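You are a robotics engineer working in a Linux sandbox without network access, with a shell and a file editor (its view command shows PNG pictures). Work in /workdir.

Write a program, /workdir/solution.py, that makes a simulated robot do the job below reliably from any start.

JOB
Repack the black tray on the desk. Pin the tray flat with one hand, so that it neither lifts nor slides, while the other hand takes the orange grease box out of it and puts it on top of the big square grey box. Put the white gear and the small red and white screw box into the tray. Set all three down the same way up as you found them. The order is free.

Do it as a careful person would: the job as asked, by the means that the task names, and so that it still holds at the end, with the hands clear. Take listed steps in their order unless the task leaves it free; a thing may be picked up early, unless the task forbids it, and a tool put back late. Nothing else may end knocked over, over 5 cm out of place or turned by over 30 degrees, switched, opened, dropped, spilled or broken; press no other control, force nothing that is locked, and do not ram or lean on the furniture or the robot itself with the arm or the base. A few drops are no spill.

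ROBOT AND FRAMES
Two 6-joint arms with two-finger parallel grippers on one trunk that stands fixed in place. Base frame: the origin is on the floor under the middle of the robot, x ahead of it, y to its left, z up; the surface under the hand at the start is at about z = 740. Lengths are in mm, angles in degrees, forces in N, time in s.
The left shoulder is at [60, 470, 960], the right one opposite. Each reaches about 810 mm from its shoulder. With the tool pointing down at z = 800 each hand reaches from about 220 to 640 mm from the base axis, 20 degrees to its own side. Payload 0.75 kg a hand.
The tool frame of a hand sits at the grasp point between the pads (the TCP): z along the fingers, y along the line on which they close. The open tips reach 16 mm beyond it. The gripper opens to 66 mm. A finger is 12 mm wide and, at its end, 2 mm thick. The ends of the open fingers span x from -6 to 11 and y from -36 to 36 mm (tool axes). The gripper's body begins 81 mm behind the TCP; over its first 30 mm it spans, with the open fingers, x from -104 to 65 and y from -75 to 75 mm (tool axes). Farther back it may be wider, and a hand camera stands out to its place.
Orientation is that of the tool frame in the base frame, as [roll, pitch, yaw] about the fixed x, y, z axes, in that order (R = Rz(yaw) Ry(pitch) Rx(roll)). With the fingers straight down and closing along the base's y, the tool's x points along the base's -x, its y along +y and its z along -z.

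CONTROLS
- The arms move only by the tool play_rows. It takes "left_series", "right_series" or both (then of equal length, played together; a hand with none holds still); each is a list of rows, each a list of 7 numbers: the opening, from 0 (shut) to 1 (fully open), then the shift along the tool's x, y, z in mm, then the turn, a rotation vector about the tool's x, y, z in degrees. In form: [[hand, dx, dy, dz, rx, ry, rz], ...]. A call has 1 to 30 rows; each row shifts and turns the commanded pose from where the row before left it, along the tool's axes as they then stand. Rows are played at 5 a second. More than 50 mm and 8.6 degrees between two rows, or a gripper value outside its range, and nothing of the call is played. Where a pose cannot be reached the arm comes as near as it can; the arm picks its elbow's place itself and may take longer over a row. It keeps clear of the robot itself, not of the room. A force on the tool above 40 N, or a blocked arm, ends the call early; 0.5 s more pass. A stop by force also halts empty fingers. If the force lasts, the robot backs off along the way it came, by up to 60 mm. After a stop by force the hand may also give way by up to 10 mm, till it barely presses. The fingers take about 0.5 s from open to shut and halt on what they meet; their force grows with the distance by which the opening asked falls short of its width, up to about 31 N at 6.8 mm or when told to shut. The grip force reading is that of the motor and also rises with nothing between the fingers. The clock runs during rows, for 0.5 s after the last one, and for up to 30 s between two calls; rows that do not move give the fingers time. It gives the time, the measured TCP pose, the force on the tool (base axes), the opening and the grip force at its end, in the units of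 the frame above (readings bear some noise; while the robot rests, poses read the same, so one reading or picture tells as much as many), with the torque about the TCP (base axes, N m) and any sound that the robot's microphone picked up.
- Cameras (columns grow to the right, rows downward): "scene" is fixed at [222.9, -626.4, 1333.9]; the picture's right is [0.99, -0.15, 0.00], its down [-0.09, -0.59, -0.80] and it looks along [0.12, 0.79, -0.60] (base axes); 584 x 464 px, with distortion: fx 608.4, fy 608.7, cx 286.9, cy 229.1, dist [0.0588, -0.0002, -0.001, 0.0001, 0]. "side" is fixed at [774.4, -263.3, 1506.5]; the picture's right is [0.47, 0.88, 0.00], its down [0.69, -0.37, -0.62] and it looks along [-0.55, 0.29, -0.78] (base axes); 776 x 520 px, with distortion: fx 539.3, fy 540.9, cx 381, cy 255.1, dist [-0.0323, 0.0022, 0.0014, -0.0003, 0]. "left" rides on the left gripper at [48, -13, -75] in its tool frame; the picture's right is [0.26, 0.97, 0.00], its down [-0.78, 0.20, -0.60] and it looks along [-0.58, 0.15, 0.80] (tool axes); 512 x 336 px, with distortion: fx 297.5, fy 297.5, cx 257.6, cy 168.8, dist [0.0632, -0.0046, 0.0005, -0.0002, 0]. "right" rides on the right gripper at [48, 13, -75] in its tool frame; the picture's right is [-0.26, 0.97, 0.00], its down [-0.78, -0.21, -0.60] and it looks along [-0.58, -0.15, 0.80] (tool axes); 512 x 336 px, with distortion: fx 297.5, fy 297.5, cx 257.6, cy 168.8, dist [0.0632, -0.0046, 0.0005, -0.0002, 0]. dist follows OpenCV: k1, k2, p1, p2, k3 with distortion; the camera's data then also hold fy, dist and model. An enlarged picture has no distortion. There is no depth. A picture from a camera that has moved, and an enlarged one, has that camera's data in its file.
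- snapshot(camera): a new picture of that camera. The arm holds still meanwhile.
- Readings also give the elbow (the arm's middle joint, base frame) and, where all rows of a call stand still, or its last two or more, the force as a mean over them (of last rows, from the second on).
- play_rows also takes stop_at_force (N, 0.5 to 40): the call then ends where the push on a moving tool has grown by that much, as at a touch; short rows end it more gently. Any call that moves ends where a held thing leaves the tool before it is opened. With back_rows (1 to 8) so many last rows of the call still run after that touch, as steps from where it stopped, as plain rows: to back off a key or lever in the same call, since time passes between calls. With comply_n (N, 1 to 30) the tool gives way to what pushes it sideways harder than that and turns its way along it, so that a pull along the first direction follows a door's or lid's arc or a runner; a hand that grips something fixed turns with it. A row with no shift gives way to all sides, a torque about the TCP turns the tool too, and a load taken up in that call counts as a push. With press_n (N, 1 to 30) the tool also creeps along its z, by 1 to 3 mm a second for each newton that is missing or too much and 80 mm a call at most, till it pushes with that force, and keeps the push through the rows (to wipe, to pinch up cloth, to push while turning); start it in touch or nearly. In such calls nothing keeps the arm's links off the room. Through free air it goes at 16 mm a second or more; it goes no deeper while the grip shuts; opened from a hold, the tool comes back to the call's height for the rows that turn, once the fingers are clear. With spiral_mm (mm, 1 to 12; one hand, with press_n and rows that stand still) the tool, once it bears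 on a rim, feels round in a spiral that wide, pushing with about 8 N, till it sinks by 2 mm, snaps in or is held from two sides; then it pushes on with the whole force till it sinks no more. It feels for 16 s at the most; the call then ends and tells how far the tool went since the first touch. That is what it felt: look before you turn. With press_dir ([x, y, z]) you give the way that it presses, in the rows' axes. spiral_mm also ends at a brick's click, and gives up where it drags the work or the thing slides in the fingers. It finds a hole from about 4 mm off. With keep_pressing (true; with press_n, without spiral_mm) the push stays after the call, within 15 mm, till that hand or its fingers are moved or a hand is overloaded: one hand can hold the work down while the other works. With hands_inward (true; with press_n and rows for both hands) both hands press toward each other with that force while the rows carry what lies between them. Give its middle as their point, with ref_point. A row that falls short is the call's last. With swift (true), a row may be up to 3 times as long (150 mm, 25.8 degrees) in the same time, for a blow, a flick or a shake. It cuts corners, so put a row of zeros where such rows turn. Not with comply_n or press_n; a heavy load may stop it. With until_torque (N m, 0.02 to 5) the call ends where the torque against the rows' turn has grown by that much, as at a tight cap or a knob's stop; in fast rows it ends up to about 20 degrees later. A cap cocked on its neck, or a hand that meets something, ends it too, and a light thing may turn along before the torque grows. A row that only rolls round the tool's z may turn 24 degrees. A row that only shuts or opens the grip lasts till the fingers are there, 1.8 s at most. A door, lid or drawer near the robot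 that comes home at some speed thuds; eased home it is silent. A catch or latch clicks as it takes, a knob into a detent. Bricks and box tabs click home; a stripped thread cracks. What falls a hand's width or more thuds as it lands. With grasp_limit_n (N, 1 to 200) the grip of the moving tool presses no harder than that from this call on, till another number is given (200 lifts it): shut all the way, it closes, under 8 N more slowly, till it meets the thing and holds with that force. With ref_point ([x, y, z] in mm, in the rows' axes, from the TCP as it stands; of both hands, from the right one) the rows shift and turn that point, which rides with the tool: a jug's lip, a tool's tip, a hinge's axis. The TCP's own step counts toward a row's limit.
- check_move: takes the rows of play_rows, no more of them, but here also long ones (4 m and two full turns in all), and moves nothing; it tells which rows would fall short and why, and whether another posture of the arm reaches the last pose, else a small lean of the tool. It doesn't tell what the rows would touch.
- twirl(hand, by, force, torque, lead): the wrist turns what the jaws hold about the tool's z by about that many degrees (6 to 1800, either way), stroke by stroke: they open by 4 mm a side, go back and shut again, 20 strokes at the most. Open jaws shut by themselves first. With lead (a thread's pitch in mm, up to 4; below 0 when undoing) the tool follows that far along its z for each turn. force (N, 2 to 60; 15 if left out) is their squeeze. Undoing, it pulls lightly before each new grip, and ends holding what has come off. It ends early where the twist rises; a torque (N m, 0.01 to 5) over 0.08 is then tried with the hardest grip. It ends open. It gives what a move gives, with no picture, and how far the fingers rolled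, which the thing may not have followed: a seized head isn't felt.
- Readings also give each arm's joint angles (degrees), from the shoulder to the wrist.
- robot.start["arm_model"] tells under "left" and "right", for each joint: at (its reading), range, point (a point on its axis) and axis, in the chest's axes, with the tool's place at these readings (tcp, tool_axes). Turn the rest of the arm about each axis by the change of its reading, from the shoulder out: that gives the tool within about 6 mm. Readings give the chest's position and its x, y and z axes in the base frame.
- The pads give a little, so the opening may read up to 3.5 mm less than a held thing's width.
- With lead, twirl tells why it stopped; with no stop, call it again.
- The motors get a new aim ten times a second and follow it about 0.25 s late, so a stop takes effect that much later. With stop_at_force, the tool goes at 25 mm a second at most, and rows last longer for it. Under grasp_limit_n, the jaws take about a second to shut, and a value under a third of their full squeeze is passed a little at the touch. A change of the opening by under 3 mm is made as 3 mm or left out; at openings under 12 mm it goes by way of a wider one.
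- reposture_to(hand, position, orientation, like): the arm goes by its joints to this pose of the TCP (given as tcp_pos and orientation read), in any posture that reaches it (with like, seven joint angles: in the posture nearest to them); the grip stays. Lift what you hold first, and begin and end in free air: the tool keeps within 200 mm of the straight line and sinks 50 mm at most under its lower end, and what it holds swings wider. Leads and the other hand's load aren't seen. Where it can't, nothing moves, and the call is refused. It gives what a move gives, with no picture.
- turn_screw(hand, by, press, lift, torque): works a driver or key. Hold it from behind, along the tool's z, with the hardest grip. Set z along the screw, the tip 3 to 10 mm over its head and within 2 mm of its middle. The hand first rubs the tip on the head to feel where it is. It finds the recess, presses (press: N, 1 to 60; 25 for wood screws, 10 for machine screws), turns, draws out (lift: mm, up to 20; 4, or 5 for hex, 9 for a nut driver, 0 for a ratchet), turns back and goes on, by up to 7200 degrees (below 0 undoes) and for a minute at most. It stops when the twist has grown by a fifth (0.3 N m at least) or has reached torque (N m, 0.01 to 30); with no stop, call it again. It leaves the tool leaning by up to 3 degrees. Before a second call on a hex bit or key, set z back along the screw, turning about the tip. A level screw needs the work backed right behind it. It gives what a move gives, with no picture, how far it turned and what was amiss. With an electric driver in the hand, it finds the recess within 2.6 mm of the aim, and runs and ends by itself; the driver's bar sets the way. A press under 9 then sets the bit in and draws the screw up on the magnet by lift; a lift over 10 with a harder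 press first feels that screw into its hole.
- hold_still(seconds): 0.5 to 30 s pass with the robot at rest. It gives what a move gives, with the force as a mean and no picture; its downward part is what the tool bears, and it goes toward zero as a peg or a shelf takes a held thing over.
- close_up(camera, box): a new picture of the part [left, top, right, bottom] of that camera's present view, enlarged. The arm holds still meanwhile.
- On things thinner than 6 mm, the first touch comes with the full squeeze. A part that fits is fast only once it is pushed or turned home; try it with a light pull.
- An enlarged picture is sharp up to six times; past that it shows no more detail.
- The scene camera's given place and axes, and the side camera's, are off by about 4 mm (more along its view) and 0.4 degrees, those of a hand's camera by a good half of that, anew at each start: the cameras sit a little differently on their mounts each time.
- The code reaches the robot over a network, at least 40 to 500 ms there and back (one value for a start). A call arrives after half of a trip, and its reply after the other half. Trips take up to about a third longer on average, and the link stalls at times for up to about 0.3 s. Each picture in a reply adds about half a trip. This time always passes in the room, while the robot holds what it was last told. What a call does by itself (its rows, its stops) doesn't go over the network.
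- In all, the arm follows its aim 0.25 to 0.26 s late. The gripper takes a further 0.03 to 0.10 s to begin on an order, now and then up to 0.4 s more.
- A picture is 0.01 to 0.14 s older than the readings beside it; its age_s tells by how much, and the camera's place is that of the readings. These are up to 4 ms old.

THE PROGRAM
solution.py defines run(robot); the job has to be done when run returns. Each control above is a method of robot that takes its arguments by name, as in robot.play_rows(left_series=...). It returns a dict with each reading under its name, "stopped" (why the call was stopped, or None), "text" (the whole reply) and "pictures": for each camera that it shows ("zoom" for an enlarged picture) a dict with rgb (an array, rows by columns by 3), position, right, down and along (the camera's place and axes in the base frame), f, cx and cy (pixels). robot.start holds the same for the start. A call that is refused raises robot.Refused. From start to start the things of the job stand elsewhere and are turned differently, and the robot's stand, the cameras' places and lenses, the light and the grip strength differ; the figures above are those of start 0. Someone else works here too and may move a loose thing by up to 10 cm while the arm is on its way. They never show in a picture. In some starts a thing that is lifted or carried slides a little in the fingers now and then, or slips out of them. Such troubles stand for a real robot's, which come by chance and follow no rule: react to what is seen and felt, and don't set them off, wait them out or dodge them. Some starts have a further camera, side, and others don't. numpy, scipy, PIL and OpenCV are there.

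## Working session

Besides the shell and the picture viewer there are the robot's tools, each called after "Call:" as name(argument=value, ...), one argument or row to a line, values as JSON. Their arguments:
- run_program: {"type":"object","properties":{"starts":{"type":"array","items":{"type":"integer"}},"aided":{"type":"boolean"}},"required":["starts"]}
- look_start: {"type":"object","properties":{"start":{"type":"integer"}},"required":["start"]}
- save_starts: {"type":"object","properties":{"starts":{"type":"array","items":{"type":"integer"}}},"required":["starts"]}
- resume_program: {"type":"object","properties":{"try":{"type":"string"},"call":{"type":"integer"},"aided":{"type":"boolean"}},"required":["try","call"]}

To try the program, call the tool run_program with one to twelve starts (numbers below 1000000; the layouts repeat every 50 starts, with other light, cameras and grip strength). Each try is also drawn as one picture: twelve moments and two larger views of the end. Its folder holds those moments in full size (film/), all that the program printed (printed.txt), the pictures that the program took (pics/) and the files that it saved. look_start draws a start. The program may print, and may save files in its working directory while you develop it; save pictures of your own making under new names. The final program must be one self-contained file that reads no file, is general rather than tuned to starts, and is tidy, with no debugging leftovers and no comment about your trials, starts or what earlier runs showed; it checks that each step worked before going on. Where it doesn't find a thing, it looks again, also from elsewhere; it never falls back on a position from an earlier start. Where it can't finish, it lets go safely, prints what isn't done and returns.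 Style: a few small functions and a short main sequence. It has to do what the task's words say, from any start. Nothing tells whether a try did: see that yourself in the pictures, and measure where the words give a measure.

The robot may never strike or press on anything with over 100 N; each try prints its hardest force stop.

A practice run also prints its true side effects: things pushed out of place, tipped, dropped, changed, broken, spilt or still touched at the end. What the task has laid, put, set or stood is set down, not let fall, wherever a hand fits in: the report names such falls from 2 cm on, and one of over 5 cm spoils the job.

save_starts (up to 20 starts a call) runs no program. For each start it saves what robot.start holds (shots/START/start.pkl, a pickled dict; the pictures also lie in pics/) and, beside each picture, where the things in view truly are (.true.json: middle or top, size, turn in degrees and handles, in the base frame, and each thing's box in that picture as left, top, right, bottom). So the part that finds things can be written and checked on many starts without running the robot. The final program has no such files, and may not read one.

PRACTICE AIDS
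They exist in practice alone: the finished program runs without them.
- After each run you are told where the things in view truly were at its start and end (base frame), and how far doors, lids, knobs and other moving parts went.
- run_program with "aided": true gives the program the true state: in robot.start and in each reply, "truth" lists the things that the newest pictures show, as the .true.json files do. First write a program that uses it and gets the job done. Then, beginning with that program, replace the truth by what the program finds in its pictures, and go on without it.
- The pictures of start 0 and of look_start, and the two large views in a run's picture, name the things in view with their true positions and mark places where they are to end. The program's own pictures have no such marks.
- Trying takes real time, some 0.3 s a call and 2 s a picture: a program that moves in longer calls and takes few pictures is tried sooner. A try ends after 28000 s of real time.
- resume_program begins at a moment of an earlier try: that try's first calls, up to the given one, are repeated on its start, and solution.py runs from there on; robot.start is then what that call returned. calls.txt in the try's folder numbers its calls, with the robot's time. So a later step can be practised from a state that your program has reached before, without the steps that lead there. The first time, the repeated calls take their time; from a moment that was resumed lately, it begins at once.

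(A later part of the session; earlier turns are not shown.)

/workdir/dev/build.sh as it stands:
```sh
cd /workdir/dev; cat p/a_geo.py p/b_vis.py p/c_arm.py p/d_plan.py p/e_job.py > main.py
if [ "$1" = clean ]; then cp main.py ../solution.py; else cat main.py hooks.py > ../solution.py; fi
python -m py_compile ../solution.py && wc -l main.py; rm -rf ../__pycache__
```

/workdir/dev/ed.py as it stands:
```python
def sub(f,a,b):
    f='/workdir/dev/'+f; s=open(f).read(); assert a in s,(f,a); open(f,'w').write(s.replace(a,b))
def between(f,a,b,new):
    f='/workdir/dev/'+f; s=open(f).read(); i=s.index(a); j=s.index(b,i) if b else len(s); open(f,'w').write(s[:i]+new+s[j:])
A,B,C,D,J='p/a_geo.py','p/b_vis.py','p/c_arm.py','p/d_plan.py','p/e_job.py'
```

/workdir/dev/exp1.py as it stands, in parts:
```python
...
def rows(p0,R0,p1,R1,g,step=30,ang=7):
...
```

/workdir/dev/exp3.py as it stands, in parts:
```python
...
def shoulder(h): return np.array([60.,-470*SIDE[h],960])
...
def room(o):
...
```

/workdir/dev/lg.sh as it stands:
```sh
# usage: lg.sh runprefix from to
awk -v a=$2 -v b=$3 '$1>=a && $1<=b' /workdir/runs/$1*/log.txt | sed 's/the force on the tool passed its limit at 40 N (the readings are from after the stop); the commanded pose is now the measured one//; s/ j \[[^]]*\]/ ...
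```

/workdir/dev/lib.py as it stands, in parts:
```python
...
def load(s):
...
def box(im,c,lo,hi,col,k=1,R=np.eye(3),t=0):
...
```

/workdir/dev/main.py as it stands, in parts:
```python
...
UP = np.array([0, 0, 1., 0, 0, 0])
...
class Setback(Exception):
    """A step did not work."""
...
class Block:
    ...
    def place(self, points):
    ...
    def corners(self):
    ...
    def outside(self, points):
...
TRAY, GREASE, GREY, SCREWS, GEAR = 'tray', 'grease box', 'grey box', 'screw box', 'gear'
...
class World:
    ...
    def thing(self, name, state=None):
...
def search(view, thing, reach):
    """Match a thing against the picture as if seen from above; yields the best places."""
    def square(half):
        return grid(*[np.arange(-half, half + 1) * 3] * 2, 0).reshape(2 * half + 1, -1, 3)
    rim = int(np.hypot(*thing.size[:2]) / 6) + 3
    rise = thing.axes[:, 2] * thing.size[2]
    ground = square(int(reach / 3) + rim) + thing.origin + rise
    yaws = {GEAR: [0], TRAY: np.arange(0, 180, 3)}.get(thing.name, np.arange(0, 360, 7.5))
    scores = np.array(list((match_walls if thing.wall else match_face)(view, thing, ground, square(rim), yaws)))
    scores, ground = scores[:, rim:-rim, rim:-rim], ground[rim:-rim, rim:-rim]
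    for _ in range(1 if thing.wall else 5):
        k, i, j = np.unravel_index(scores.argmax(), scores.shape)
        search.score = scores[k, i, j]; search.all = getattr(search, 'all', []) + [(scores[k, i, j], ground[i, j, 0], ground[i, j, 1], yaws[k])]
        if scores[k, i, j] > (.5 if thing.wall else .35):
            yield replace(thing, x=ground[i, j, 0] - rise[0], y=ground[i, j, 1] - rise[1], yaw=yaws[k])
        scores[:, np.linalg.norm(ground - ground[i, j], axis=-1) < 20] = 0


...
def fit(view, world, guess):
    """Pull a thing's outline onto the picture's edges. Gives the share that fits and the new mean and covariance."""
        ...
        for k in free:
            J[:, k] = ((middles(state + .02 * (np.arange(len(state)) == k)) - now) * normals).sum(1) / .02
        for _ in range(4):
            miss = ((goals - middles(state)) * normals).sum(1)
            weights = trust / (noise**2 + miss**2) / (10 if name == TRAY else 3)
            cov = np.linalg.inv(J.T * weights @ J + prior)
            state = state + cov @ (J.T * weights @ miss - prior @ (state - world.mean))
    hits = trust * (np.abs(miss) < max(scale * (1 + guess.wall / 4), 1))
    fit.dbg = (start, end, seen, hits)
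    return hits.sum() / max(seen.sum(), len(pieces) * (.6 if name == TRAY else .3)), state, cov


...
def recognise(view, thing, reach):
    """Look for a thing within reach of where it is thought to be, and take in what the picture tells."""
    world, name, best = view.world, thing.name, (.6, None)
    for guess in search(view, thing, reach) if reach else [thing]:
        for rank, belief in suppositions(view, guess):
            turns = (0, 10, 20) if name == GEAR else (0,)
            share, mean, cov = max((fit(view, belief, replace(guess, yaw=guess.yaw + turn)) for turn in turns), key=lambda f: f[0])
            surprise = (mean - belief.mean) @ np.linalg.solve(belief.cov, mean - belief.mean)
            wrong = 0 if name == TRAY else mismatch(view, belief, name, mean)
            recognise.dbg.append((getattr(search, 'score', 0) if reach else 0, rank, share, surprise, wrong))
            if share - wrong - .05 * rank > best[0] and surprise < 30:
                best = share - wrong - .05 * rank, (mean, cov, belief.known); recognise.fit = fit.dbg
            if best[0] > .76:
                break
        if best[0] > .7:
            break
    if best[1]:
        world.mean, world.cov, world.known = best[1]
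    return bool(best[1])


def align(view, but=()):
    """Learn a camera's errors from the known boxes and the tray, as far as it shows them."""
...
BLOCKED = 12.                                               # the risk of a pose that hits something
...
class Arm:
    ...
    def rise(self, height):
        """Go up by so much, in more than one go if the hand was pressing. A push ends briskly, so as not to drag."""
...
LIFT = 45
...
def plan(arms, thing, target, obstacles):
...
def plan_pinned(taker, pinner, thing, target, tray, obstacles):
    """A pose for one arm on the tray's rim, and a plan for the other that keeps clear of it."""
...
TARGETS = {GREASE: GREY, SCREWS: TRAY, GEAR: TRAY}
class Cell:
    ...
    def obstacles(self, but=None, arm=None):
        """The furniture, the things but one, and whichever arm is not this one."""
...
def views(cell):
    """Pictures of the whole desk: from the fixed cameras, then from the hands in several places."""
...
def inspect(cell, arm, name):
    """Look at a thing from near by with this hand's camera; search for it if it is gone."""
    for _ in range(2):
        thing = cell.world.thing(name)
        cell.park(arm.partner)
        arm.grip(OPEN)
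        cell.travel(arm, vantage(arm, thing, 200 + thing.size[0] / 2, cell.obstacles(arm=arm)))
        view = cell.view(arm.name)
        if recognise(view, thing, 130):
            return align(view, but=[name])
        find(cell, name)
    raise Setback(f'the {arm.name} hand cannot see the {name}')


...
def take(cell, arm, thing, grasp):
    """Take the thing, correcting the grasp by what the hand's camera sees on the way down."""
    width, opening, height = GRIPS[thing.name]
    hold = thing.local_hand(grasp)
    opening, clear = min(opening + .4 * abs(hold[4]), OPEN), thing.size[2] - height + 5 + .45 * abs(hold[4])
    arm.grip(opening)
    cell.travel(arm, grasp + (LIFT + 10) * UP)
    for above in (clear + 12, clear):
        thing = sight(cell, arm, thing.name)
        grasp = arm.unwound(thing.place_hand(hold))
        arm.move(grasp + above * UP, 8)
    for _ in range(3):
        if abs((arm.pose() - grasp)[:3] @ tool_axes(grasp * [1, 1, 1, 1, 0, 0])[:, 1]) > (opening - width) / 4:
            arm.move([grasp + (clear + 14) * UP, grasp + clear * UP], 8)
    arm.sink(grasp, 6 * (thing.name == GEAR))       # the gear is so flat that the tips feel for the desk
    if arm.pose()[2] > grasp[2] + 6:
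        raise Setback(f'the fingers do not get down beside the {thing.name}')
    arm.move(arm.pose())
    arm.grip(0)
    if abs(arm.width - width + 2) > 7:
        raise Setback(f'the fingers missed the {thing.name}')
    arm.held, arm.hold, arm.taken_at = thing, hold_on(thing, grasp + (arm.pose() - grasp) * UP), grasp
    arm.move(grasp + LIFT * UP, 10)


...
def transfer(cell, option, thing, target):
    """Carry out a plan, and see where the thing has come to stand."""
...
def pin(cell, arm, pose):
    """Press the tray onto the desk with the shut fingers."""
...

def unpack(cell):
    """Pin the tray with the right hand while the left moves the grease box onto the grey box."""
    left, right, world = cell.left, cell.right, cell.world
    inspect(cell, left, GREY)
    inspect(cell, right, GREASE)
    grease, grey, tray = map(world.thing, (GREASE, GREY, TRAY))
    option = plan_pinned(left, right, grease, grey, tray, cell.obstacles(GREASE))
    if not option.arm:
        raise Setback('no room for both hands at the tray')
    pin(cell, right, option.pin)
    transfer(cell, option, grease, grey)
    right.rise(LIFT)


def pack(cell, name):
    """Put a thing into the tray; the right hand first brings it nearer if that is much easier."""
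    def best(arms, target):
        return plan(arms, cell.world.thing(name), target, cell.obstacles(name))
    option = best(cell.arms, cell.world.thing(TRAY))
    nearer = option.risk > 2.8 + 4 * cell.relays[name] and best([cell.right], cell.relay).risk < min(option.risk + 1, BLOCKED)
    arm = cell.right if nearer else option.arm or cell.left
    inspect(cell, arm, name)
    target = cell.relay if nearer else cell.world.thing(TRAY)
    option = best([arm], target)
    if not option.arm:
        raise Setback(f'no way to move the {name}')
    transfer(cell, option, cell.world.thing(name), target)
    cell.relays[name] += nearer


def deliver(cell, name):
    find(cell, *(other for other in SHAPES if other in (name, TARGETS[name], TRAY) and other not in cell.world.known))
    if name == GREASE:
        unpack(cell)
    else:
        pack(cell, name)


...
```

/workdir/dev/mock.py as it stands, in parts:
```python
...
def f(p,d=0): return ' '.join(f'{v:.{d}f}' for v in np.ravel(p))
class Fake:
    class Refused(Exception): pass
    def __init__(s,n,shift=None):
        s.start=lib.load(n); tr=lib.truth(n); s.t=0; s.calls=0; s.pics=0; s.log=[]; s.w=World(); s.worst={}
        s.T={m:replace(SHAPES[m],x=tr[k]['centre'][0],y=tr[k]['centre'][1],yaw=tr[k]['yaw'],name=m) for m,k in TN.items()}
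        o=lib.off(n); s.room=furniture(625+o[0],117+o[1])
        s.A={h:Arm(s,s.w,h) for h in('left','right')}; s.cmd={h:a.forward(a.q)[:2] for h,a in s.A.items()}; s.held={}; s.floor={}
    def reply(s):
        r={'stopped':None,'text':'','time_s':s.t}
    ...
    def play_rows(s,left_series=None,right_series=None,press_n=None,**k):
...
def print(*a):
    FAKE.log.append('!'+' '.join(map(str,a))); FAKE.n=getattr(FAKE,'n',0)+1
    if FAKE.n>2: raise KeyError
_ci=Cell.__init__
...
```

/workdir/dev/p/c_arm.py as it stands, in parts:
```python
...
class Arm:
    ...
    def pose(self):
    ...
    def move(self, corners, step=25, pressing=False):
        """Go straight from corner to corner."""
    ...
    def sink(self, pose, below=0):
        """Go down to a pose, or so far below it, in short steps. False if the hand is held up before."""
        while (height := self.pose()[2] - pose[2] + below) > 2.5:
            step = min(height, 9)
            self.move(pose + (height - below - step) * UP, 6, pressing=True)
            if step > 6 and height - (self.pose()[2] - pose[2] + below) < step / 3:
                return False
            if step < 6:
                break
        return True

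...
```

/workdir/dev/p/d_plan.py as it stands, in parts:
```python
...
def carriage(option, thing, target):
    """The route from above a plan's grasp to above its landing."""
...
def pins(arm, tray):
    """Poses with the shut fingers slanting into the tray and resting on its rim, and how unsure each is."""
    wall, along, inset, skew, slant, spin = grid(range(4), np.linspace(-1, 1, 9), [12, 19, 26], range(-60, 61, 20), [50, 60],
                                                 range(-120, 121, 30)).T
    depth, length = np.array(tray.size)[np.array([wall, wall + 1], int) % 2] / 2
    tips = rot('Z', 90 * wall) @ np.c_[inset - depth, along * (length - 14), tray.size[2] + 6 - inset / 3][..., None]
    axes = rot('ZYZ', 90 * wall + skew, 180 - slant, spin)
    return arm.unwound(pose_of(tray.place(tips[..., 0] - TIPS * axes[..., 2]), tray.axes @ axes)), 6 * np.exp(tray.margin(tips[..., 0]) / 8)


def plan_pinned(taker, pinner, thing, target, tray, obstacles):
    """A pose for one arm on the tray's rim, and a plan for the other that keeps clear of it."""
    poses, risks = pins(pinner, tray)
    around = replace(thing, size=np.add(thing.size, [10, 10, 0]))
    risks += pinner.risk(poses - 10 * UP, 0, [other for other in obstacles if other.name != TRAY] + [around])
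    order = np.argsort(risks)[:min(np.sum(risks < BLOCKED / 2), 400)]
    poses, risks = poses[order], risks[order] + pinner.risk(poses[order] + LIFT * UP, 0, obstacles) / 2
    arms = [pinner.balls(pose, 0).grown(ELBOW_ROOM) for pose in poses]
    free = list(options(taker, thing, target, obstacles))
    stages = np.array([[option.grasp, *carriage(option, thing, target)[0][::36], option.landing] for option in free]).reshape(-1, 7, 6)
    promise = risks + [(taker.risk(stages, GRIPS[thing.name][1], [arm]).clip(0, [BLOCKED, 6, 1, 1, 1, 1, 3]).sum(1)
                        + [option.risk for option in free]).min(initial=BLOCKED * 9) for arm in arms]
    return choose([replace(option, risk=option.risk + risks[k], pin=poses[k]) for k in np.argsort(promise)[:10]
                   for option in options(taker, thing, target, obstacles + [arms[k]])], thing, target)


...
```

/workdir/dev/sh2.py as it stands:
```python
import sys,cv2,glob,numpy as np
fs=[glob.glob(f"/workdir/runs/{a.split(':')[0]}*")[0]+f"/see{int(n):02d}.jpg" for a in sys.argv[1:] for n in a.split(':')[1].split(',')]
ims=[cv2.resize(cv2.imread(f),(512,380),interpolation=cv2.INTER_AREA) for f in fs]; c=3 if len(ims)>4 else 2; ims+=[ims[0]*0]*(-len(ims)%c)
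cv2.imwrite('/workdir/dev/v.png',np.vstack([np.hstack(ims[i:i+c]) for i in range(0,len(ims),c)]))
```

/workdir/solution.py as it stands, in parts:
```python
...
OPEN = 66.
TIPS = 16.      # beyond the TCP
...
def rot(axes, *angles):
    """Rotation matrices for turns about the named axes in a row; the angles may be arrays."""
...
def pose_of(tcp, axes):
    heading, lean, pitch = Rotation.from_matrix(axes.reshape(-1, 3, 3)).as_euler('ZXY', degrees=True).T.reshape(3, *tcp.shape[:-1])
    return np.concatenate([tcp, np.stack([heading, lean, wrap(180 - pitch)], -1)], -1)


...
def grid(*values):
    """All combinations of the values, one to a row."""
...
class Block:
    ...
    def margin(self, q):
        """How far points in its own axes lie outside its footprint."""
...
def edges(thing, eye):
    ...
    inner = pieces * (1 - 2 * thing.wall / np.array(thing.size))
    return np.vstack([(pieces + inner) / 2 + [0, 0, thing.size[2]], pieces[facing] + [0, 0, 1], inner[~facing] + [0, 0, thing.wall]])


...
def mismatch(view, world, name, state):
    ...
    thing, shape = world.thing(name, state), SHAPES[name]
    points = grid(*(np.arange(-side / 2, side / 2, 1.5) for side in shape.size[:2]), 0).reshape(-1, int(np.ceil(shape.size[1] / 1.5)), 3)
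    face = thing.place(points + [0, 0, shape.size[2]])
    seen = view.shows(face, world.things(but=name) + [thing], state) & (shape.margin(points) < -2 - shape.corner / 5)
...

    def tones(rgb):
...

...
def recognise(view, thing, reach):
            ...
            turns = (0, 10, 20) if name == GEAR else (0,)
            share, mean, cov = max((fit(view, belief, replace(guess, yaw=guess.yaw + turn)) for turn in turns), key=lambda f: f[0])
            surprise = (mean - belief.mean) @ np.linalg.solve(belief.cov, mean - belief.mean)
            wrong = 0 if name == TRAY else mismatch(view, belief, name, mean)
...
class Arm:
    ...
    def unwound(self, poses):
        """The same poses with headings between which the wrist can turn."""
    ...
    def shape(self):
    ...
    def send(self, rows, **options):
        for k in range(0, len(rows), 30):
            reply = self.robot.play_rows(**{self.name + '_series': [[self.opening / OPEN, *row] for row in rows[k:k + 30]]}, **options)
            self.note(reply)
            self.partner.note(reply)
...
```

View /workdir/runs/023_start226/film.png

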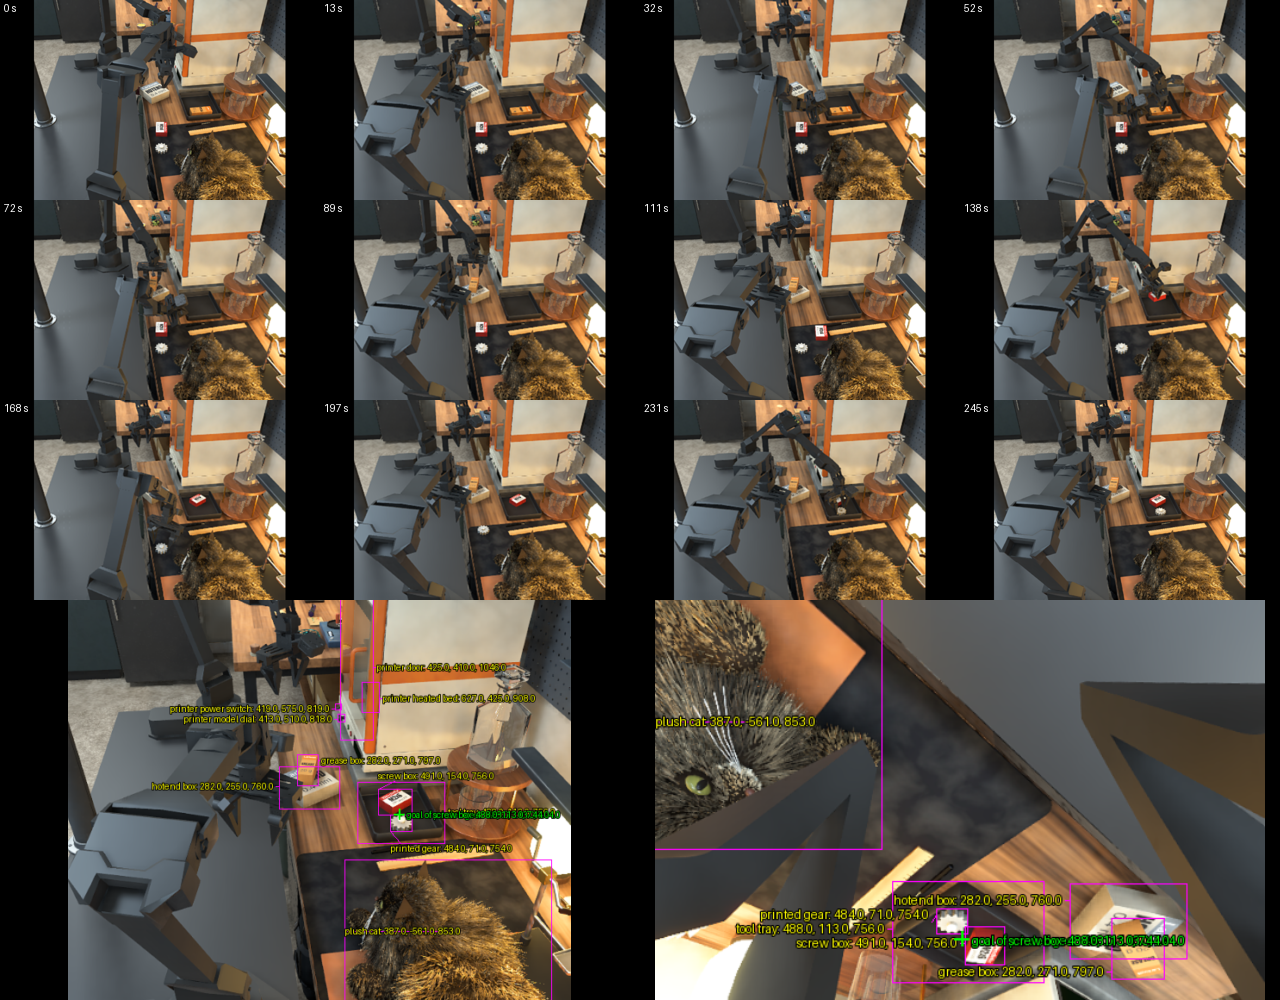

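```bash
cd /workdir/dev; sh lg.sh 023_start243 86 108 150 | grep -v "TRAY"; echo; python - <<'E'
import pickle
for s in (214,243):
    V=pickle.load(open(f'/workdir/runs/023_start{s}/views.pkl','rb')); n=0; last=None
    for v in V:
        if 'tag' not in v: n+=1
        c=v['truth']['tool tray']['centre'][:2]
        if c!=last: print(s,n,v.get('camera'),v.get('thing',{}).get('name'),c); last=c
E
```

```text
 86   200   move r [252 -119 769 114 -0 14] off [1.2 1.5 -0.5 0.1 -0.4 0.2] F [2 3 6] w 65.8 P e114
 87   201   move r [253 -118 769 114 -0 14] off [-0.1 -0.2 -0.2 -0.1 0.1 -0.0] F [0 -0 5] w 65.8  e114
 88   202 grip r 0 -> 49.4 force 21.8
 89   205   move r [252 -119 814 114 -0 14] off [-0.8 1.2 0.5 0.4 -0.6 0.0] F [1 -0 -12] w 49.4  e114
 90   207   move r [271 -47 814 90 0 14] off [0.4 -0.5 -0.9 -0.0 0.4 -0.3] F [-6 -13 1] w 49.4  e99
 91   207 see#33 right screw box 0 OK (0.00 0 1.00 0 0.15) at [272 -30 787 91][1 -0] err [-0.4 0.9 0.5 0.1]
 92   211   move r [269 -47 785 89 -0 14] off [0.2 -1.3 -0.5 -0.3 -0.1 0.2] F [1 1 6] w 49.4  e101
 93   212   move r [269 -47 775 89 -0 14] off [1.1 1.4 0.6 0.1 0.0 0.0] F [-7 -13 5] w 49.4 P e100
 94   214   move r [269 -47 767 89 -0 14] off [0.2 1.7 1.7 0.8 -0.0 0.3] F [-3 -6 7] w 49.4 P e100
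 95   216   move r [269 -47 759 89 -0 14] off [0.3 2.0 8.9 0.6 0.1 0.4] F [-8 -13 20] w 49.4 P e100
 96   217   move r [270 -45 768 89 -0 14] off [0.1 0.1 -0.0 -0.0 -0.1 0.0] F [2 3 8] w 49.4  e100
 97   219 grip r 60 -> 60.5 force 0.0
 98   221   move r [269 -46 818 90 -0 14] off [0.7 2.6 0.7 0.2 0.2 0.4] F [0 0 -10] w 60.5  e98
 99   221 see#34 right screw box 40 OK (0.77 0 1.00 0 0.16) at [271 -29 743 90] err [-0.1 -0.5 0.2 0.5]
 99   221 transfer screw box risk 2.6 done
100   226   move r [140 -240 1020 60 -0 0] off [0.1 -2.5 5.6 -0.0 -0.2 1.1] F [5 12 2] w 60.5  e118
101   228 grip l 66.0 -> 65.9 force 0.0
102   232   move l [263 13 906 -100 0 -10] off [-3.4 3.8 -19.8 0.0 -1.1 -2.0] F [-5 18 -0] w 65.9  e63
103   232 see#35 left screw box 130 OK (0.87 0 0.95 0 0.12) at [271 -29 743 91] err [-0.0 -0.5 0.2 0.5]
103   232 grip l 66.0 -> 65.9 force 0.1
104   235   move l [271 -26 824 -89 0 14] off [-0.7 -1.1 -0.1 -0.0 -0.1 -0.3] F [8 -18 -4] w 65.9  e81
105   235 see#36 left screw box 0 OK (0.00 0 1.00 0 0.13) at [271 -29 743 91] err [-0.1 -0.6 0.1 0.5]
106   238   move l [271 -26 802 -89 0 14] off [0.7 -0.9 -0.7 -0.2 -0.1 0.4] F [1 -3 5] w 65.9  e82
107   238 see#37 left screw box 0 OK (0.00 0 1.00 0 0.12) at [271 -29 743 91] err [-0.0 -0.9 0.0 0.5]
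108   240   move l [271 -26 790 -89 0 14] off [0.8 0.9 -1.2 -0.1 0.2 -0.3] F [-0 0 6] w 65.9  e82

214 1 scene grey box [490.0, 117.0]
214 9 None None [491.0, 118.0]
214 12 scene grey box [490.0, 117.0]
214 38 None None [490.0, 116.0]
214 43 left screw box [490.0, 115.0]
214 53 left gear [496.0, 116.0]
243 1 scene grey box [490.0, 117.0]
243 9 None None [491.0, 118.0]
243 10 left grease box [491.0, 117.0]
243 26 None None [492.0, 117.0]
243 27 left grease box [492.0, 116.0]
243 29 None None [491.0, 115.0]
243 44 left gear [498.0, 114.0]
```

```bash
cd /workdir/dev; sh lg.sh 023_start243 131 146 170 | grep -v "TRAY"; echo; sh lg.sh 023_start214 131 144 170; python sh2.py 023_start243:43,44 023_start214:52,53
```

```text
131   283   move l [332 -72 778 -79 0 21] off [-0.1 -1.8 1.9 -0.1 -0.2 -0.1] F [-9 16 4] w 65.9  e66
132   284   move l [332 -72 771 -79 0 21] off [0.3 2.7 0.0 -0.2 0.6 -0.1] F [2 -4 4] w 65.9 P e68
133   286   move l [332 -72 762 -79 0 21] off [1.5 0.8 0.8 -0.1 0.6 -0.0] F [-8 15 6] w 65.9 P e67
134   287   move l [332 -72 756 -79 0 21] off [2.4 -0.0 3.3 0.2 0.7 0.4] F [-7 10 7] w 65.9 P e67
135   289   move l [332 -72 756 -79 0 21] off [2.4 -0.1 3.0 0.2 0.3 0.4] F [-9 17 6] w 65.9 P e67
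136   290   move l [334 -72 759 -79 0 21] off [0.1 -0.0 0.0 -0.1 -0.0 0.0] F [-6 12 5] w 65.9  e67
137   292 grip l 0 -> 48.6 force 22.2
138   295   move l [332 -72 807 -79 0 21] off [-0.5 1.6 -1.4 0.3 0.2 -0.1] F [1 0 -9] w 48.6  e67
139   299   move l [500 76 806 -60 0 21] off [-1.6 -2.1 -2.6 -0.0 -1.2 -0.0] F [-10 8 3] w 48.6  e72
140   299 see#43 left gear 0 OK (0.00 0 0.95 0 0.23) (0.00 1 0.95 0 0.23) (0.00 2 0.95 0 0.23) (0.00 3 0.95 0 0.23) at [499 70 788 30][1 1] err [-2.8 1.3 2.8 4.0]
141   303   move l [500 75 775 -60 -1 22] off [-1.7 3.2 1.7 0.1 0.4 0.0] F [2 -3 5] w 48.6  e75
142   305   move l [500 75 768 -60 -1 22] off [0.8 -0.9 0.7 -0.2 -0.1 0.1] F [-14 10 5] w 48.5 P e73
143   307   move l [500 75 760 -60 -1 22] off [1.0 -1.3 2.6 -0.1 -0.2 0.1] F [-4 4 10] w 48.5 P e73
144   308   move l [500 75 753 -60 -1 22] off [2.9 -2.8 8.6 0.0 0.1 0.7] F [-1 2 12] w 48.5 P e73
145   309   move l [503 73 762 -60 -1 23] off [0.2 -0.2 0.2 -0.1 -0.0 -0.2] F [-6 6 8] w 48.5  e73
146   311 grip l 60 -> 59.5 force 0.0

131   260 see#51 left gear 0 OK (0.00 0 0.96 0 0.08) at [292 -18 744 -60] err [-0.3 2.7 1.1 3.0]
132   261   move l [293 -16 778 -120 0 14] off [-0.2 0.5 -0.1 -0.1 0.4 -0.0] F [2 -2 5] w 66.0  e76
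133   263   move l [293 -16 769 -120 0 14] off [1.8 -1.3 0.2 -0.2 0.3 0.2] F [-8 15 5] w 66.0 P e75
134   264   move l [293 -16 760 -120 0 14] off [-0.1 0.9 -0.9 0.1 -0.1 0.1] F [3 -4 4] w 66.0 P e76
135   266   move l [293 -16 756 -120 0 14] off [1.2 -1.2 1.6 0.1 0.3 0.2] F [-6 13 6] w 66.0 P e75
136   267   move l [294 -17 758 -120 0 14] off [-0.0 -0.1 0.0 -0.1 0.0 0.0] F [-7 11 4] w 66.0  e75
137   268 grip l 0 -> 48.7 force 24.2
138   271   move l [293 -16 807 -120 0 14] off [-0.7 -0.3 -1.0 0.1 -0.1 0.1] F [0 0 -9] w 48.7  e75
139   276   move l [478 76 806 -60 0 14] off [0.7 -1.4 1.3 0.1 -0.4 0.4] F [-11 10 4] w 48.7  e69
140   276 see#52 left gear 0 OK (0.00 0 0.96 0 0.13) at [479 72 793 0][1 -1] err [-2.2 1.4 1.9 4.0] TILTED [791.0, 813.0]
141   278   move l [480 77 775 -61 -2 15] off [-1.7 2.0 -3.1 -0.1 -0.3 -0.9] F [-4 3 4] w 48.7  e69
142   279   move l [480 77 763 -61 -2 15] off [-0.4 -0.2 0.9 -0.0 -0.1 -0.2] F [-3 2 6] w 48.7 P e69
143   281   move l [480 77 754 -61 -2 15] off [0.9 -1.6 7.2 -0.1 0.0 0.4] F [-4 3 10] w 48.7 P e70
144   282   move l [480 75 762 -61 -2 16] off [0.4 -0.3 -0.1 0.0 0.1 0.1] F [8 -6 7] w 48.7  e69
```

View /workdir/dev/v.png

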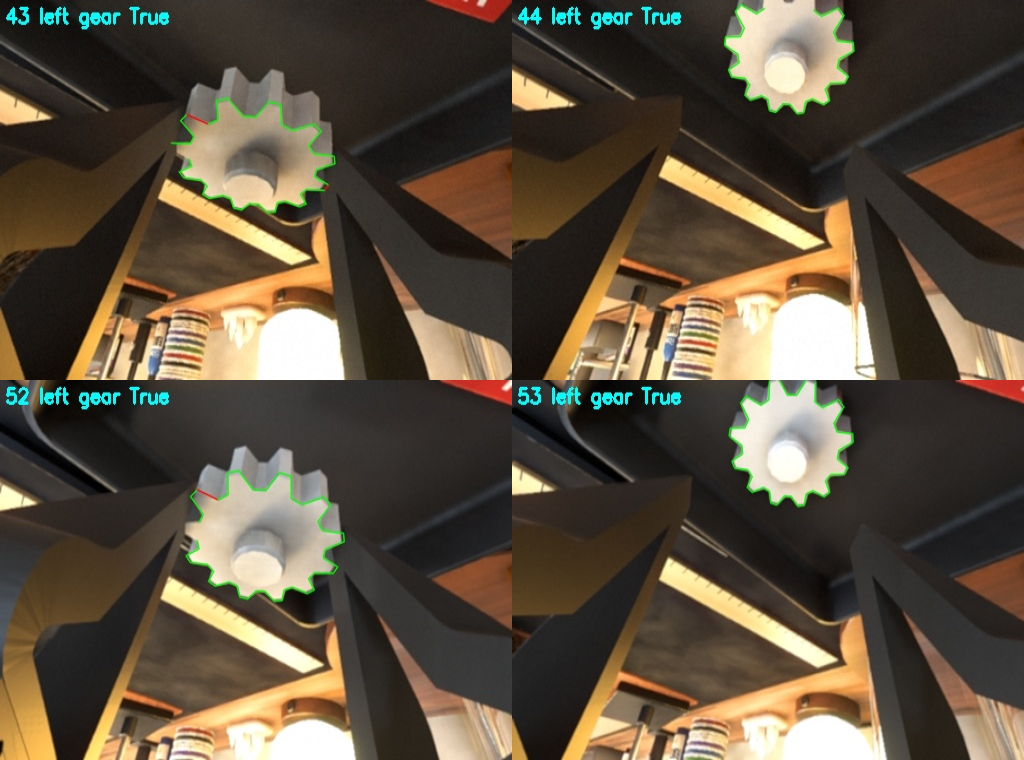

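```bash
cd /workdir/dev; python - <<'E'
from ed import *
sub(J,"""    arm.sink(grasp, 6 * (thing.name == GEAR))       # the gear is so flat that the tips feel for the desk
    if arm.pose()[2] > grasp[2] + 6:
        raise Setback(f'the fingers do not get down beside the {thing.name}')
    arm.move(arm.pose())
""","""    feel = 6 * (thing.name == GEAR)     # the gear is so flat that the tips first feel for the desk
    arm.sink(grasp, feel)
    if arm.pose()[2] > grasp[2] + 6:
        raise Setback(f'the fingers do not get down beside the {thing.name}')
    if feel:
        arm.move(arm.pose() + 2 * UP)
""")
sub(C,"""        while (height := self.pose()[2] - pose[2] + below) > 2.5:
            step = min(height, 9)
""","""        stride = np.clip(np.linalg.norm(pose[:2] - self.shoulder[:2]) / 50, 6.5, 9)      # a folded arm is stiffer
        while (height := self.pose()[2] - pose[2] + below) > 2.5:
            step = min(height, stride)
""")
E
sh build.sh
python - <<'E'
import pickle,glob,re,numpy as np
for d in sorted(glob.glob('/workdir/runs/0[12]*')):
    try: V=pickle.load(open(d+'/views.pkl','rb'))
    except Exception: continue
    if not V or not V[0].get('truth'): continue
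    first={}; done=set(); out=[]
    for v in V:
        for n in ('grease box','screw box','printed gear','hotend box','tool tray'):
            t=v['truth'].get(n)
            if not t or n in done: continue
            p=np.r_[t['centre'],t['yaw']]
            if n not in first: first[n]=p
            dd=p-first[n]
            if abs(dd[2])>5: done.add(n)
            elif np.hypot(*dd[:2])>15: out.append(f"{n[:6]} {first[n][:2]} {dd[:2]} yaw{(dd[3]+180)%360-180:.0f}"); done.add(n)
    if out: print(d.split('/')[-1],*out)
E
```

```text
1154 main.py
011_start2 tool t [490. 117.] [-17. -12.] yaw2
018_start105 screw  [308. -99.] [ 5. 25.] yaw15
018_start118 grease [530.   5.] [33. 38.] yaw-7
018_start127 screw  [285. -46.] [ 51. -24.] yaw-1
018_start132 grease [530.   5.] [31. 61.] yaw-2
018_start147 screw  [342. -95.] [-40. -28.] yaw-1
019_start105 grease [530.   5.] [31. 27.] yaw0
019_start139 grease [489. 180.] [-18. -59.] yaw-4
021_start150 grease [530.   5.] [38. 88.] yaw3
021_start159 grease [530.   5.] [16. 61.] yaw-8
021_start168 grease [530.   5.] [-3. 92.] yaw-6
021_start197 grease [582.  56.] [-84.  28.] yaw-3
023_start210 screw  [266. -40.] [ -9. -66.] yaw0
023_start214 grease [480.  55.] [ 4. 62.] yaw4
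023_start216 grease [480.  55.] [31. 51.] yaw-2
023_start224 screw  [287.  -4.] [-25. -82.] yaw-6
023_start226 screw  [276. -31.] [ 74. -33.] yaw1
023_start243 grease [480.  55.] [12. 89.] yaw-2
```

```bash
cd /workdir/dev; python - <<'E'
from ed import *
sub('mock.py',"        s.A={h:Arm(","""        if os.environ.get('SEED'):
            g=np.random.default_rng(n+100*int(os.environ['SEED'])); s.moved=''
            for m in (GREASE,SCREWS,GEAR):
                for _ in range(999):
                    a,r=g.uniform(0,6.3),g.uniform(40,100); t=s.T[m]; t=replace(t,x=t.x+r*np.cos(a),y=t.y+r*np.sin(a),yaw=t.yaw+g.uniform(-8,8)); c=t.place(t.corners())
                    if m==GREASE: ok=s.T[TRAY].outside(c).max()<-8
                    else: ok=c[:,0].min()>270+o[0] and all(u.outside(c).min()>12 for u in s.T.values() if u.name!=m) and all(z.outside(c).min()>12 for z in s.room[2:]) and c[:,0].max()<470+o[0]
                    if ok: s.T[m]=t; s.moved+=f'({t.x:.0f},{t.y:.0f})'; break
            s.log.append(s.moved)
        s.A={h:Arm(""")
E
export OMP_NUM_THREADS=1 OPENBLAS_NUM_THREADS=1; SEED=1 timeout 575 python mock.py > mock1.out; wc -l mock1.out; grep -c ' ok ' mock1.out;  grep -E '!|BAD' mock1.out | cut -c1-330; grep -E 'room|arm:' mock1.out | sed 's/.*cpu[0-9]*//' | cut -c1-150
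```

```text
50 mock1.out
50
 e58 66 room9:5(r#9@343 -158 769 191 8 21)
 e62 69 room2:6(l#24@490 153 779 -187 -0 -21)
```

```bash
cd /workdir/dev; python - <<'E'
from ed import *
sub('mock.py',"a,r=g.uniform(0,6.3),g.uniform(40,100); t=s.T[m]; t=replace(t,x=t.x+r*np.cos(a),y=t.y+r*np.sin(a),yaw=t.yaw+g.uniform(-8,8))","a,r=g.uniform(0,6.3),g.uniform(40,400 if FAR else 100); t=s.T[m]; t=replace(t,x=t.x+r*np.cos(a),y=t.y+r*np.sin(a),yaw=t.yaw+g.uniform(-8,8)*(20 if FAR else 1))")
sub('mock.py',"if m==GREASE: ok","if m==GREASE and not FAR: ok")
sub('mock.py',"and c[:,0].max()<470+o[0]","and (FAR or c[:,0].max()<470+o[0])")
sub('mock.py',"class Fake:","FAR=os.environ.get('FAR')\nclass Fake:")
sub('mock.py',"if FAKE.n>2: raise","if FAKE.n>(7 if FAR else 2): raise")
E
export OMP_NUM_THREADS=1 OPENBLAS_NUM_THREADS=1; FAR=1 SEED=2 timeout 575 python mock.py $(seq 0 2 49) > mock2.out; wc -l mock2.out; grep -c ' ok ' mock2.out;  grep -E '!|BAD|Error' mock2.out | sed 's/pin\[[^]]*\]//g; s/\[[^]]*\]//g' | cut -c1-260; grep -E 'room|arm:' mock2.out | sed 's/.*cpu[0-9]*//' | cut -c1-150
```

```text
25 mock2.out
6
 0 BAD (883,106)(387,-24)(614,-126) NO right grease box 0.00 NO left grease box 0.33 NO left grease box 0.33 NO left grease box 0.00 NO left grease box 0.00 NO right grease box 0.00 NO right grease box 0.00 NO left grease box 0.00 NO left grease box 0.00 NO ri
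 4 BAD (549,-88)(377,44)(409,122) !no room for both hands at the tray !no room for both hands at the tray !no room for both hands at the tray !no room for both hands at the tray !no room for both hands at the tray | l 1.2 >-90 | l 1.5 >-90 !no room for both ha
 6 BAD (598,-80)(328,-58)(524,-171) !no room for both hands at the tray !no room for both hands at the tray !no room for both hands at the tray !no room for both hands at the tray !no room for both hands at the tray | l 1.3 >30 | r 2.2 >90@297 -33 | l 1.6 >-60
 8 BAD (706,-251)(510,-110)(611,-270) !no room for both hands at the tray !no room for both hands at the tray !no room for both hands at the tray !no room for both hands at the tray !no room for both hands at the tray | r 1.5 >120@289 -34 | l 1.4 >30 | r 3.1 >
10 BAD (794,-107)(615,-141)(338,-15) !no room for both hands at the tray !no room for both hands at the tray !no room for both hands at the tray !no room for both hands at the tray !no room for both hands at the tray | r 2.8 >105@283 -66 | l 2.0 >30 | l 2.0 >-
14 BAD (730,-75)(330,-147)(398,-29) !no room for both hands at the tray !no room for both hands at the tray !no room for both hands at the tray !no room for both hands at the tray !no room for both hands at the tray | l 1.8 >15 | l 2.0 >-75 !no room for both h
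16 BAD (747,-87)(428,-156)(606,-118) !no room for both hands at the tray !no room for both hands at the tray !no room for both hands at the tray !no room for both hands at the tray !no room for both hands at the tray | r 1.6 >120@290 -18 | l 1.4 >30 | r 3.1 >1
18 BAD (569,-90)(485,-130)(372,-33) !no room for both hands at the tray !no room for both hands at the tray !no room for both hands at the tray !no room for both hands at the tray !no room for both hands at the tray | r 3.6 >120@334 -92 | l 2.0 >-0 | r 3.5 >13
22 BAD (726,-211)(321,-23)(408,-97) !no room for both hands at the tray !no room for both hands at the tray !no room for both hands at the tray !no room for both hands at the tray !no room for both hands at the tray | l 1.4 >-90 | l 2.4 >-45 !no room for both 
24 BAD (595,-128)(416,-59)(583,-37) !no room for both hands at the tray !no room for both hands at the tray !no room for both hands at the tray !no room for both hands at the tray !no room for both hands at the tray | l 1.5 >30 !no way to move the gear !no way
26 BAD (608,-171)(280,27)(435,-181) !no room for both hands at the tray !no room for both hands at the tray !no room for both hands at the tray !no room for both hands at the tray !no room for both hands at the tray | l 1.3 >-90 | r 2.1 >-15@292 -33 | l 1.9 >-
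30 BAD (454,-121)(308,33)(638,-73) !no room for both hands at the tray !no room for both hands at the tray !no room for both hands at the tray !no room for both hands at the tray !no room for both hands at the tray | l 1.1 >-93 !no way to move the gear !no way
34 BAD (596,-186)(446,-94)(728,-263) !no room for both hands at the tray !no room for both hands at the tray !no room for both hands at the tray !no room for both hands at the tray !no room for both hands at the tray | l 2.7 >15 NO left gear 0.00 NO left gear 
36 BAD (604,-79)(436,-107)(635,-262) !no room for both hands at the tray !no room for both hands at the tray !no room for both hands at the tray !no room for both hands at the tray !no room for both hands at the tray | l 1.7 >15 NO left gear 0.00 NO left gear 
38 BAD (384,-29)(577,-25)(414,-122) !no room for both hands at the tray !no room for both hands at the tray !no room for both hands at the tray !no room for both hands at the tray !no room for both hands at the tray !no way to move the screw box !no way to mov
40 BAD (788,-79)(614,-50)(649,-337) !no room for both hands at the tray !no room for both hands at the tray !no room for both hands at the tray !no room for both hands at the tray !no room for both hands at the tray | r 4.5 >120@348 -49 | l 1.3 >30 NO left gea
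44 BAD (760,-148)(346,-5)(454,-75) !no room for both hands at the tray NO left grease box 0.22 NO left grease box 0.22 NO left grease box 0.00 NO left grease box 0.00 NO right grease box 0.00 NO right grease box 0.00 NO left grease box 0.00 NO left grease box 
46 BAD (695,-269)(297,-138)(328,26) !no room for both hands at the tray !no room for both hands at the tray !no room for both hands at the tray !no room for both hands at the tray !no room for both hands at the tray | l 1.9 >30 | l 1.5 >-60 !no room for both h
48 BAD (642,-134)(386,-38)(565,-230) !no room for both hands at the tray !no room for both hands at the tray !no room for both hands at the tray !no room for both hands at the tray !no room for both hands at the tray | l 1.7 >30 | r 4.2 >60@289 -30 | l 1.7 >10
 e57 76 
 e58 59 
 e59 54 
 e62 36 
 e52 61 
 e60 56 
 e56 58 
 e55 69 
 e58 61 
 e55 58 
 e57 65 
 e12 64 
 e12 69 
 e59 59 
 e12 31 room7:4(r#47@598 -64 768 45 -8 35)
 e53 61 
 e58 59 
 e55 49 room8:6(r#36@558 -221 808 89 -0 -7)
```

```bash
cd /workdir/dev; python - <<'E'
from ed import *
between(J,'def unpack(cell):','def deliver','''def shift(cell, name):
    """Put a thing in or on its target with one hand; the right hand first brings it nearer if that is much easier."""
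    def best(arms, target):
        return plan(arms, cell.world.thing(name), target, cell.obstacles(name))
    option = best(cell.arms, cell.world.thing(TARGETS[name]))
    nearer = option.risk > 2.8 + 4 * cell.relays[name] and best([cell.right], cell.relay).risk < min(option.risk + 1, BLOCKED)
    arm = cell.right if nearer else option.arm or cell.left
    inspect(cell, arm, name)
    target = cell.relay if nearer else cell.world.thing(TARGETS[name])
    option = best([arm], target)
    if not option.arm:
        raise Setback(f'no way to move the {name}')
    transfer(cell, option, cell.world.thing(name), target)
    cell.relays[name] += nearer


def unpack(cell):
    """Pin the tray with the right hand while the left moves the grease box onto the grey box."""
    left, right, world = cell.left, cell.right, cell.world
    inspect(cell, left, GREY)
    inspect(cell, right, GREASE)
    grease, grey, tray = map(world.thing, (GREASE, GREY, TRAY))
    option = plan_pinned(left, right, grease, grey, tray, cell.obstacles(GREASE))
    if option.arm:
        pin(cell, right, option.pin)
        transfer(cell, option, grease, grey)
        right.rise(LIFT)
    elif tray.outside(grease.origin) > 0:       # it is out already, and lies where the pinning arm would be
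        shift(cell, GREASE)
    else:
        raise Setback('no room for both hands at the tray')


''')
sub(J,"        pack(cell, name)","        shift(cell, name)")
sub(J,"""        if recognise(view, thing, 130):
            return align(view, but=[name])
""","""        if recognise(view, thing, 130):
            align(view, but=[name])
            return
""")
sub(B,"        search.score = scores[k, i, j]; search.all = getattr(search, 'all', []) + [(scores[k, i, j], ground[i, j, 0], ground[i, j, 1], yaws[k])]\n","        search.score = scores[k, i, j]  #DBG\n")
sub(B,"    fit.dbg = (start, end, seen, hits)\n","    fit.dbg = (start, end, seen, hits)  #DBG\n")
sub(B,"if reach else 0, rank, share, surprise, wrong))\n","if reach else 0, rank, share, surprise, wrong))  #DBG\n")
sub(B,"(mean, cov, belief.known); recognise.fit = fit.dbg\n","(mean, cov, belief.known)\n                recognise.fit = fit.dbg  #DBG\n")
sub('build.sh','cp main.py ../solution.py',"grep -v '#DBG' main.py > ../solution.py")
sub('mock.py',"t=replace(t,x=t.x+r*np.cos(a),y=t.y+r*np.sin(a),","t=replace(t,x=g.uniform(300,440)+o[0],y=g.uniform(30,260)+o[1],foot=740) if FAR=='2' and m==GREASE else t; r*=(FAR!='2'); t=replace(t,x=t.x+r*np.cos(a),y=t.y+r*np.sin(a),")
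E
sh build.sh; export OMP_NUM_THREADS=1 OPENBLAS_NUM_THREADS=1; FAR=2 SEED=3 timeout 575 python mock.py $(seq 0 49) > mock2.out; wc -l mock2.out; grep -c ' ok ' mock2.out; grep -c pin mock2.out;  grep -E '!|BAD|Error' mock2.out | sed 's/pin\[[^]]*\]//g; s/\[[^]]*\]//g' | cut -c1-260; grep -E 'room[0-9]|arm:' mock2.out | sed 's/.*cpu[0-9]*//' | cut -c1-150
```

```text
1159 main.py
50 mock2.out
50
50
```

```bash
cd /workdir/dev; export OMP_NUM_THREADS=1 OPENBLAS_NUM_THREADS=1; python smoke.py 2>&1 | tail -2; sh build.sh clean; cd ..; python -m pyflakes solution.py 2>&1 | head; grep -n -i "dbg\|debug\|trial\|open(\|pickle\|truth" solution.py; awk 'length>130{print FILENAME":"NR": "length}' solution.py; python - <<'E'
import ast,re
src=open('/workdir/solution.py').read(); tree=ast.parse(src)
names=[n.name for n in ast.walk(tree) if isinstance(n,(ast.FunctionDef,ast.ClassDef))]+[t.id for n in tree.body if isinstance(n,ast.Assign) for x in n.targets for t in ast.walk(x) if isinstance(t,ast.Name)]
print('unused:',[n for n in names if len(re.findall(r'\b'+n+r'\b',src))<2])
print(sorted([(n.end_lineno-n.lineno+1,n.name) for n in ast.walk(tree) if isinstance(n,ast.FunctionDef)])[-8:])
E
```

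```text
smoke: ok 116 lines
1159 main.py
python3.13: No module named pyflakes
solution.py:46: 131
solution.py:375: 133
solution.py:420: 137
solution.py:453: 131
solution.py:590: 135
solution.py:829: 140
solution.py:841: 135
unused: ['run']
[(16, 'spots'), (17, 'match_walls'), (17, 'run'), (18, 'recognise'), (22, 'follow'), (24, 'route'), (25, 'take'), (37, 'fit')]
```

```bash
cd /workdir/dev; python - <<'E'
from ed import *
sub(A,"""    heading, lean, pitch = Rotation.from_matrix(axes.reshape(-1, 3, 3)).as_euler('ZXY', degrees=True).T.reshape(3, *tcp.shape[:-1])
""","""    angles = Rotation.from_matrix(axes.reshape(-1, 3, 3)).as_euler('ZXY', degrees=True)
    heading, lean, pitch = angles.T.reshape(3, *tcp.shape[:-1])
""")
sub(B,"""    return np.vstack([(pieces + inner) / 2 + [0, 0, thing.size[2]], pieces[facing] + [0, 0, 1], inner[~facing] + [0, 0, thing.wall]])
""","""    rim = (pieces + inner) / 2 + [0, 0, thing.size[2]]
    return np.vstack([rim, pieces[facing] + [0, 0, 1], inner[~facing] + [0, 0, thing.wall]])
""")
sub(B,"""    points = grid(*(np.arange(-side / 2, side / 2, 1.5) for side in shape.size[:2]), 0).reshape(-1, int(np.ceil(shape.size[1] / 1.5)), 3)
""","""    xs, ys = (np.arange(-side / 2, side / 2, 1.5) for side in shape.size[:2])
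    points = grid(xs, ys, 0).reshape(len(xs), len(ys), 3)
""")
sub(B,"""            share, mean, cov = max((fit(view, belief, replace(guess, yaw=guess.yaw + turn)) for turn in turns), key=lambda f: f[0])
""","""            fits = [fit(view, belief, replace(guess, yaw=guess.yaw + turn)) for turn in turns]
            share, mean, cov = max(fits, key=lambda result: result[0])
""")
sub(C,"""            reply = self.robot.play_rows(**{self.name + '_series': [[self.opening / OPEN, *row] for row in rows[k:k + 30]]}, **options)
""","""            series = [[self.opening / OPEN, *row] for row in rows[k:k + 30]]
            reply = self.robot.play_rows(**{self.name + '_series': series}, **options)
""")
between(D,"    wall, along, inset, skew, slant, spin = grid(","\n\ndef plan_pinned","""    wall, along, inset, skew, slant, spin = grid(range(4), np.linspace(-1, 1, 9), [12, 19, 26], range(-60, 61, 20), [50, 60],
                                                 range(-120, 121, 30)).T
    depth, length = np.array(tray.size)[np.array([wall, wall + 1], int) % 2] / 2
    tips = (rot('Z', 90 * wall) @ np.c_[inset - depth, along * (length - 14), tray.size[2] + 6 - inset / 3][..., None])[..., 0]
    axes = rot('ZYZ', 90 * wall + skew, 180 - slant, spin)
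    poses = pose_of(tray.place(tips - TIPS * axes[..., 2]), tray.axes @ axes)
    return arm.unwound(poses), 6 * np.exp(tray.margin(tips) / 8)
""")
sub(D,"""    stages = np.array([[option.grasp, *carriage(option, thing, target)[0][::36], option.landing] for option in free]).reshape(-1, 7, 6)
""","""    stages = np.reshape([[plan.grasp, *carriage(plan, thing, target)[0][::36], plan.landing] for plan in free], (-1, 7, 6))
""".replace('plan','way'))
E
sed -n '/^def plan_pinned/,/^def vantage/p' p/d_plan.py; sh build.sh;  export OMP_NUM_THREADS=1 OPENBLAS_NUM_THREADS=1; python smoke.py 2>&1 | tail -2; python mock.py 0 18 | cut -c1-200; sh build.sh clean; cp ../solution.py final_v1.py; md5sum ../solution.py
```

```text
def plan_pinned(taker, pinner, thing, target, tray, obstacles):
    """A pose for one arm on the tray's rim, and a plan for the other that keeps clear of it."""
    poses, risks = pins(pinner, tray)
    around = replace(thing, size=np.add(thing.size, [10, 10, 0]))
    risks += pinner.risk(poses - 10 * UP, 0, [other for other in obstacles if other.name != TRAY] + [around])
    order = np.argsort(risks)[:min(np.sum(risks < BLOCKED / 2), 400)]
    poses, risks = poses[order], risks[order] + pinner.risk(poses[order] + LIFT * UP, 0, obstacles) / 2
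    arms = [pinner.balls(pose, 0).grown(ELBOW_ROOM) for pose in poses]
    free = list(options(taker, thing, target, obstacles))
    stages = np.reshape([[way.grasp, *carriage(way, thing, target)[0][::36], way.landing] for way in free], (-1, 7, 6))
    promise = risks + [(taker.risk(stages, GRIPS[thing.name][1], [arm]).clip(0, [BLOCKED, 6, 1, 1, 1, 1, 3]).sum(1)
                        + [option.risk for option in free]).min(initial=BLOCKED * 9) for arm in arms]
    return choose([replace(option, risk=option.risk + risks[k], pin=poses[k]) for k in np.argsort(promise)[:10]
                   for option in options(taker, thing, target, obstacles + [arms[k]])], thing, target)


def vantage(arm, thing, distance, obstacles):
1165 main.py
smoke: ok 116 lines
 0 ok  | l 7.8 [-0 -20 21]>16 pin[-80 -63 -16 26 56] | l 1.6 [-38 0 28]>15 | r 1.7 [94 0 7]>75@337 18 | l 2.4 [-15 0 28]>-60 | 186s 90c 23p cpu11 e52 61 
18 ok  | l 5.5 [0 0 42]>49 pin[63 -95 -82 42 -31] | l 1.7 [-24 0 21]>15 | r 3.6 [58 0 -7]>60@339 -80 | l 2.3 [-60 0 28]>-60 | 189s 89c 24p cpu6 e56 49 
1165 main.py
b685b199e057b39dd97b9c1b7788b36e  ../solution.py
```

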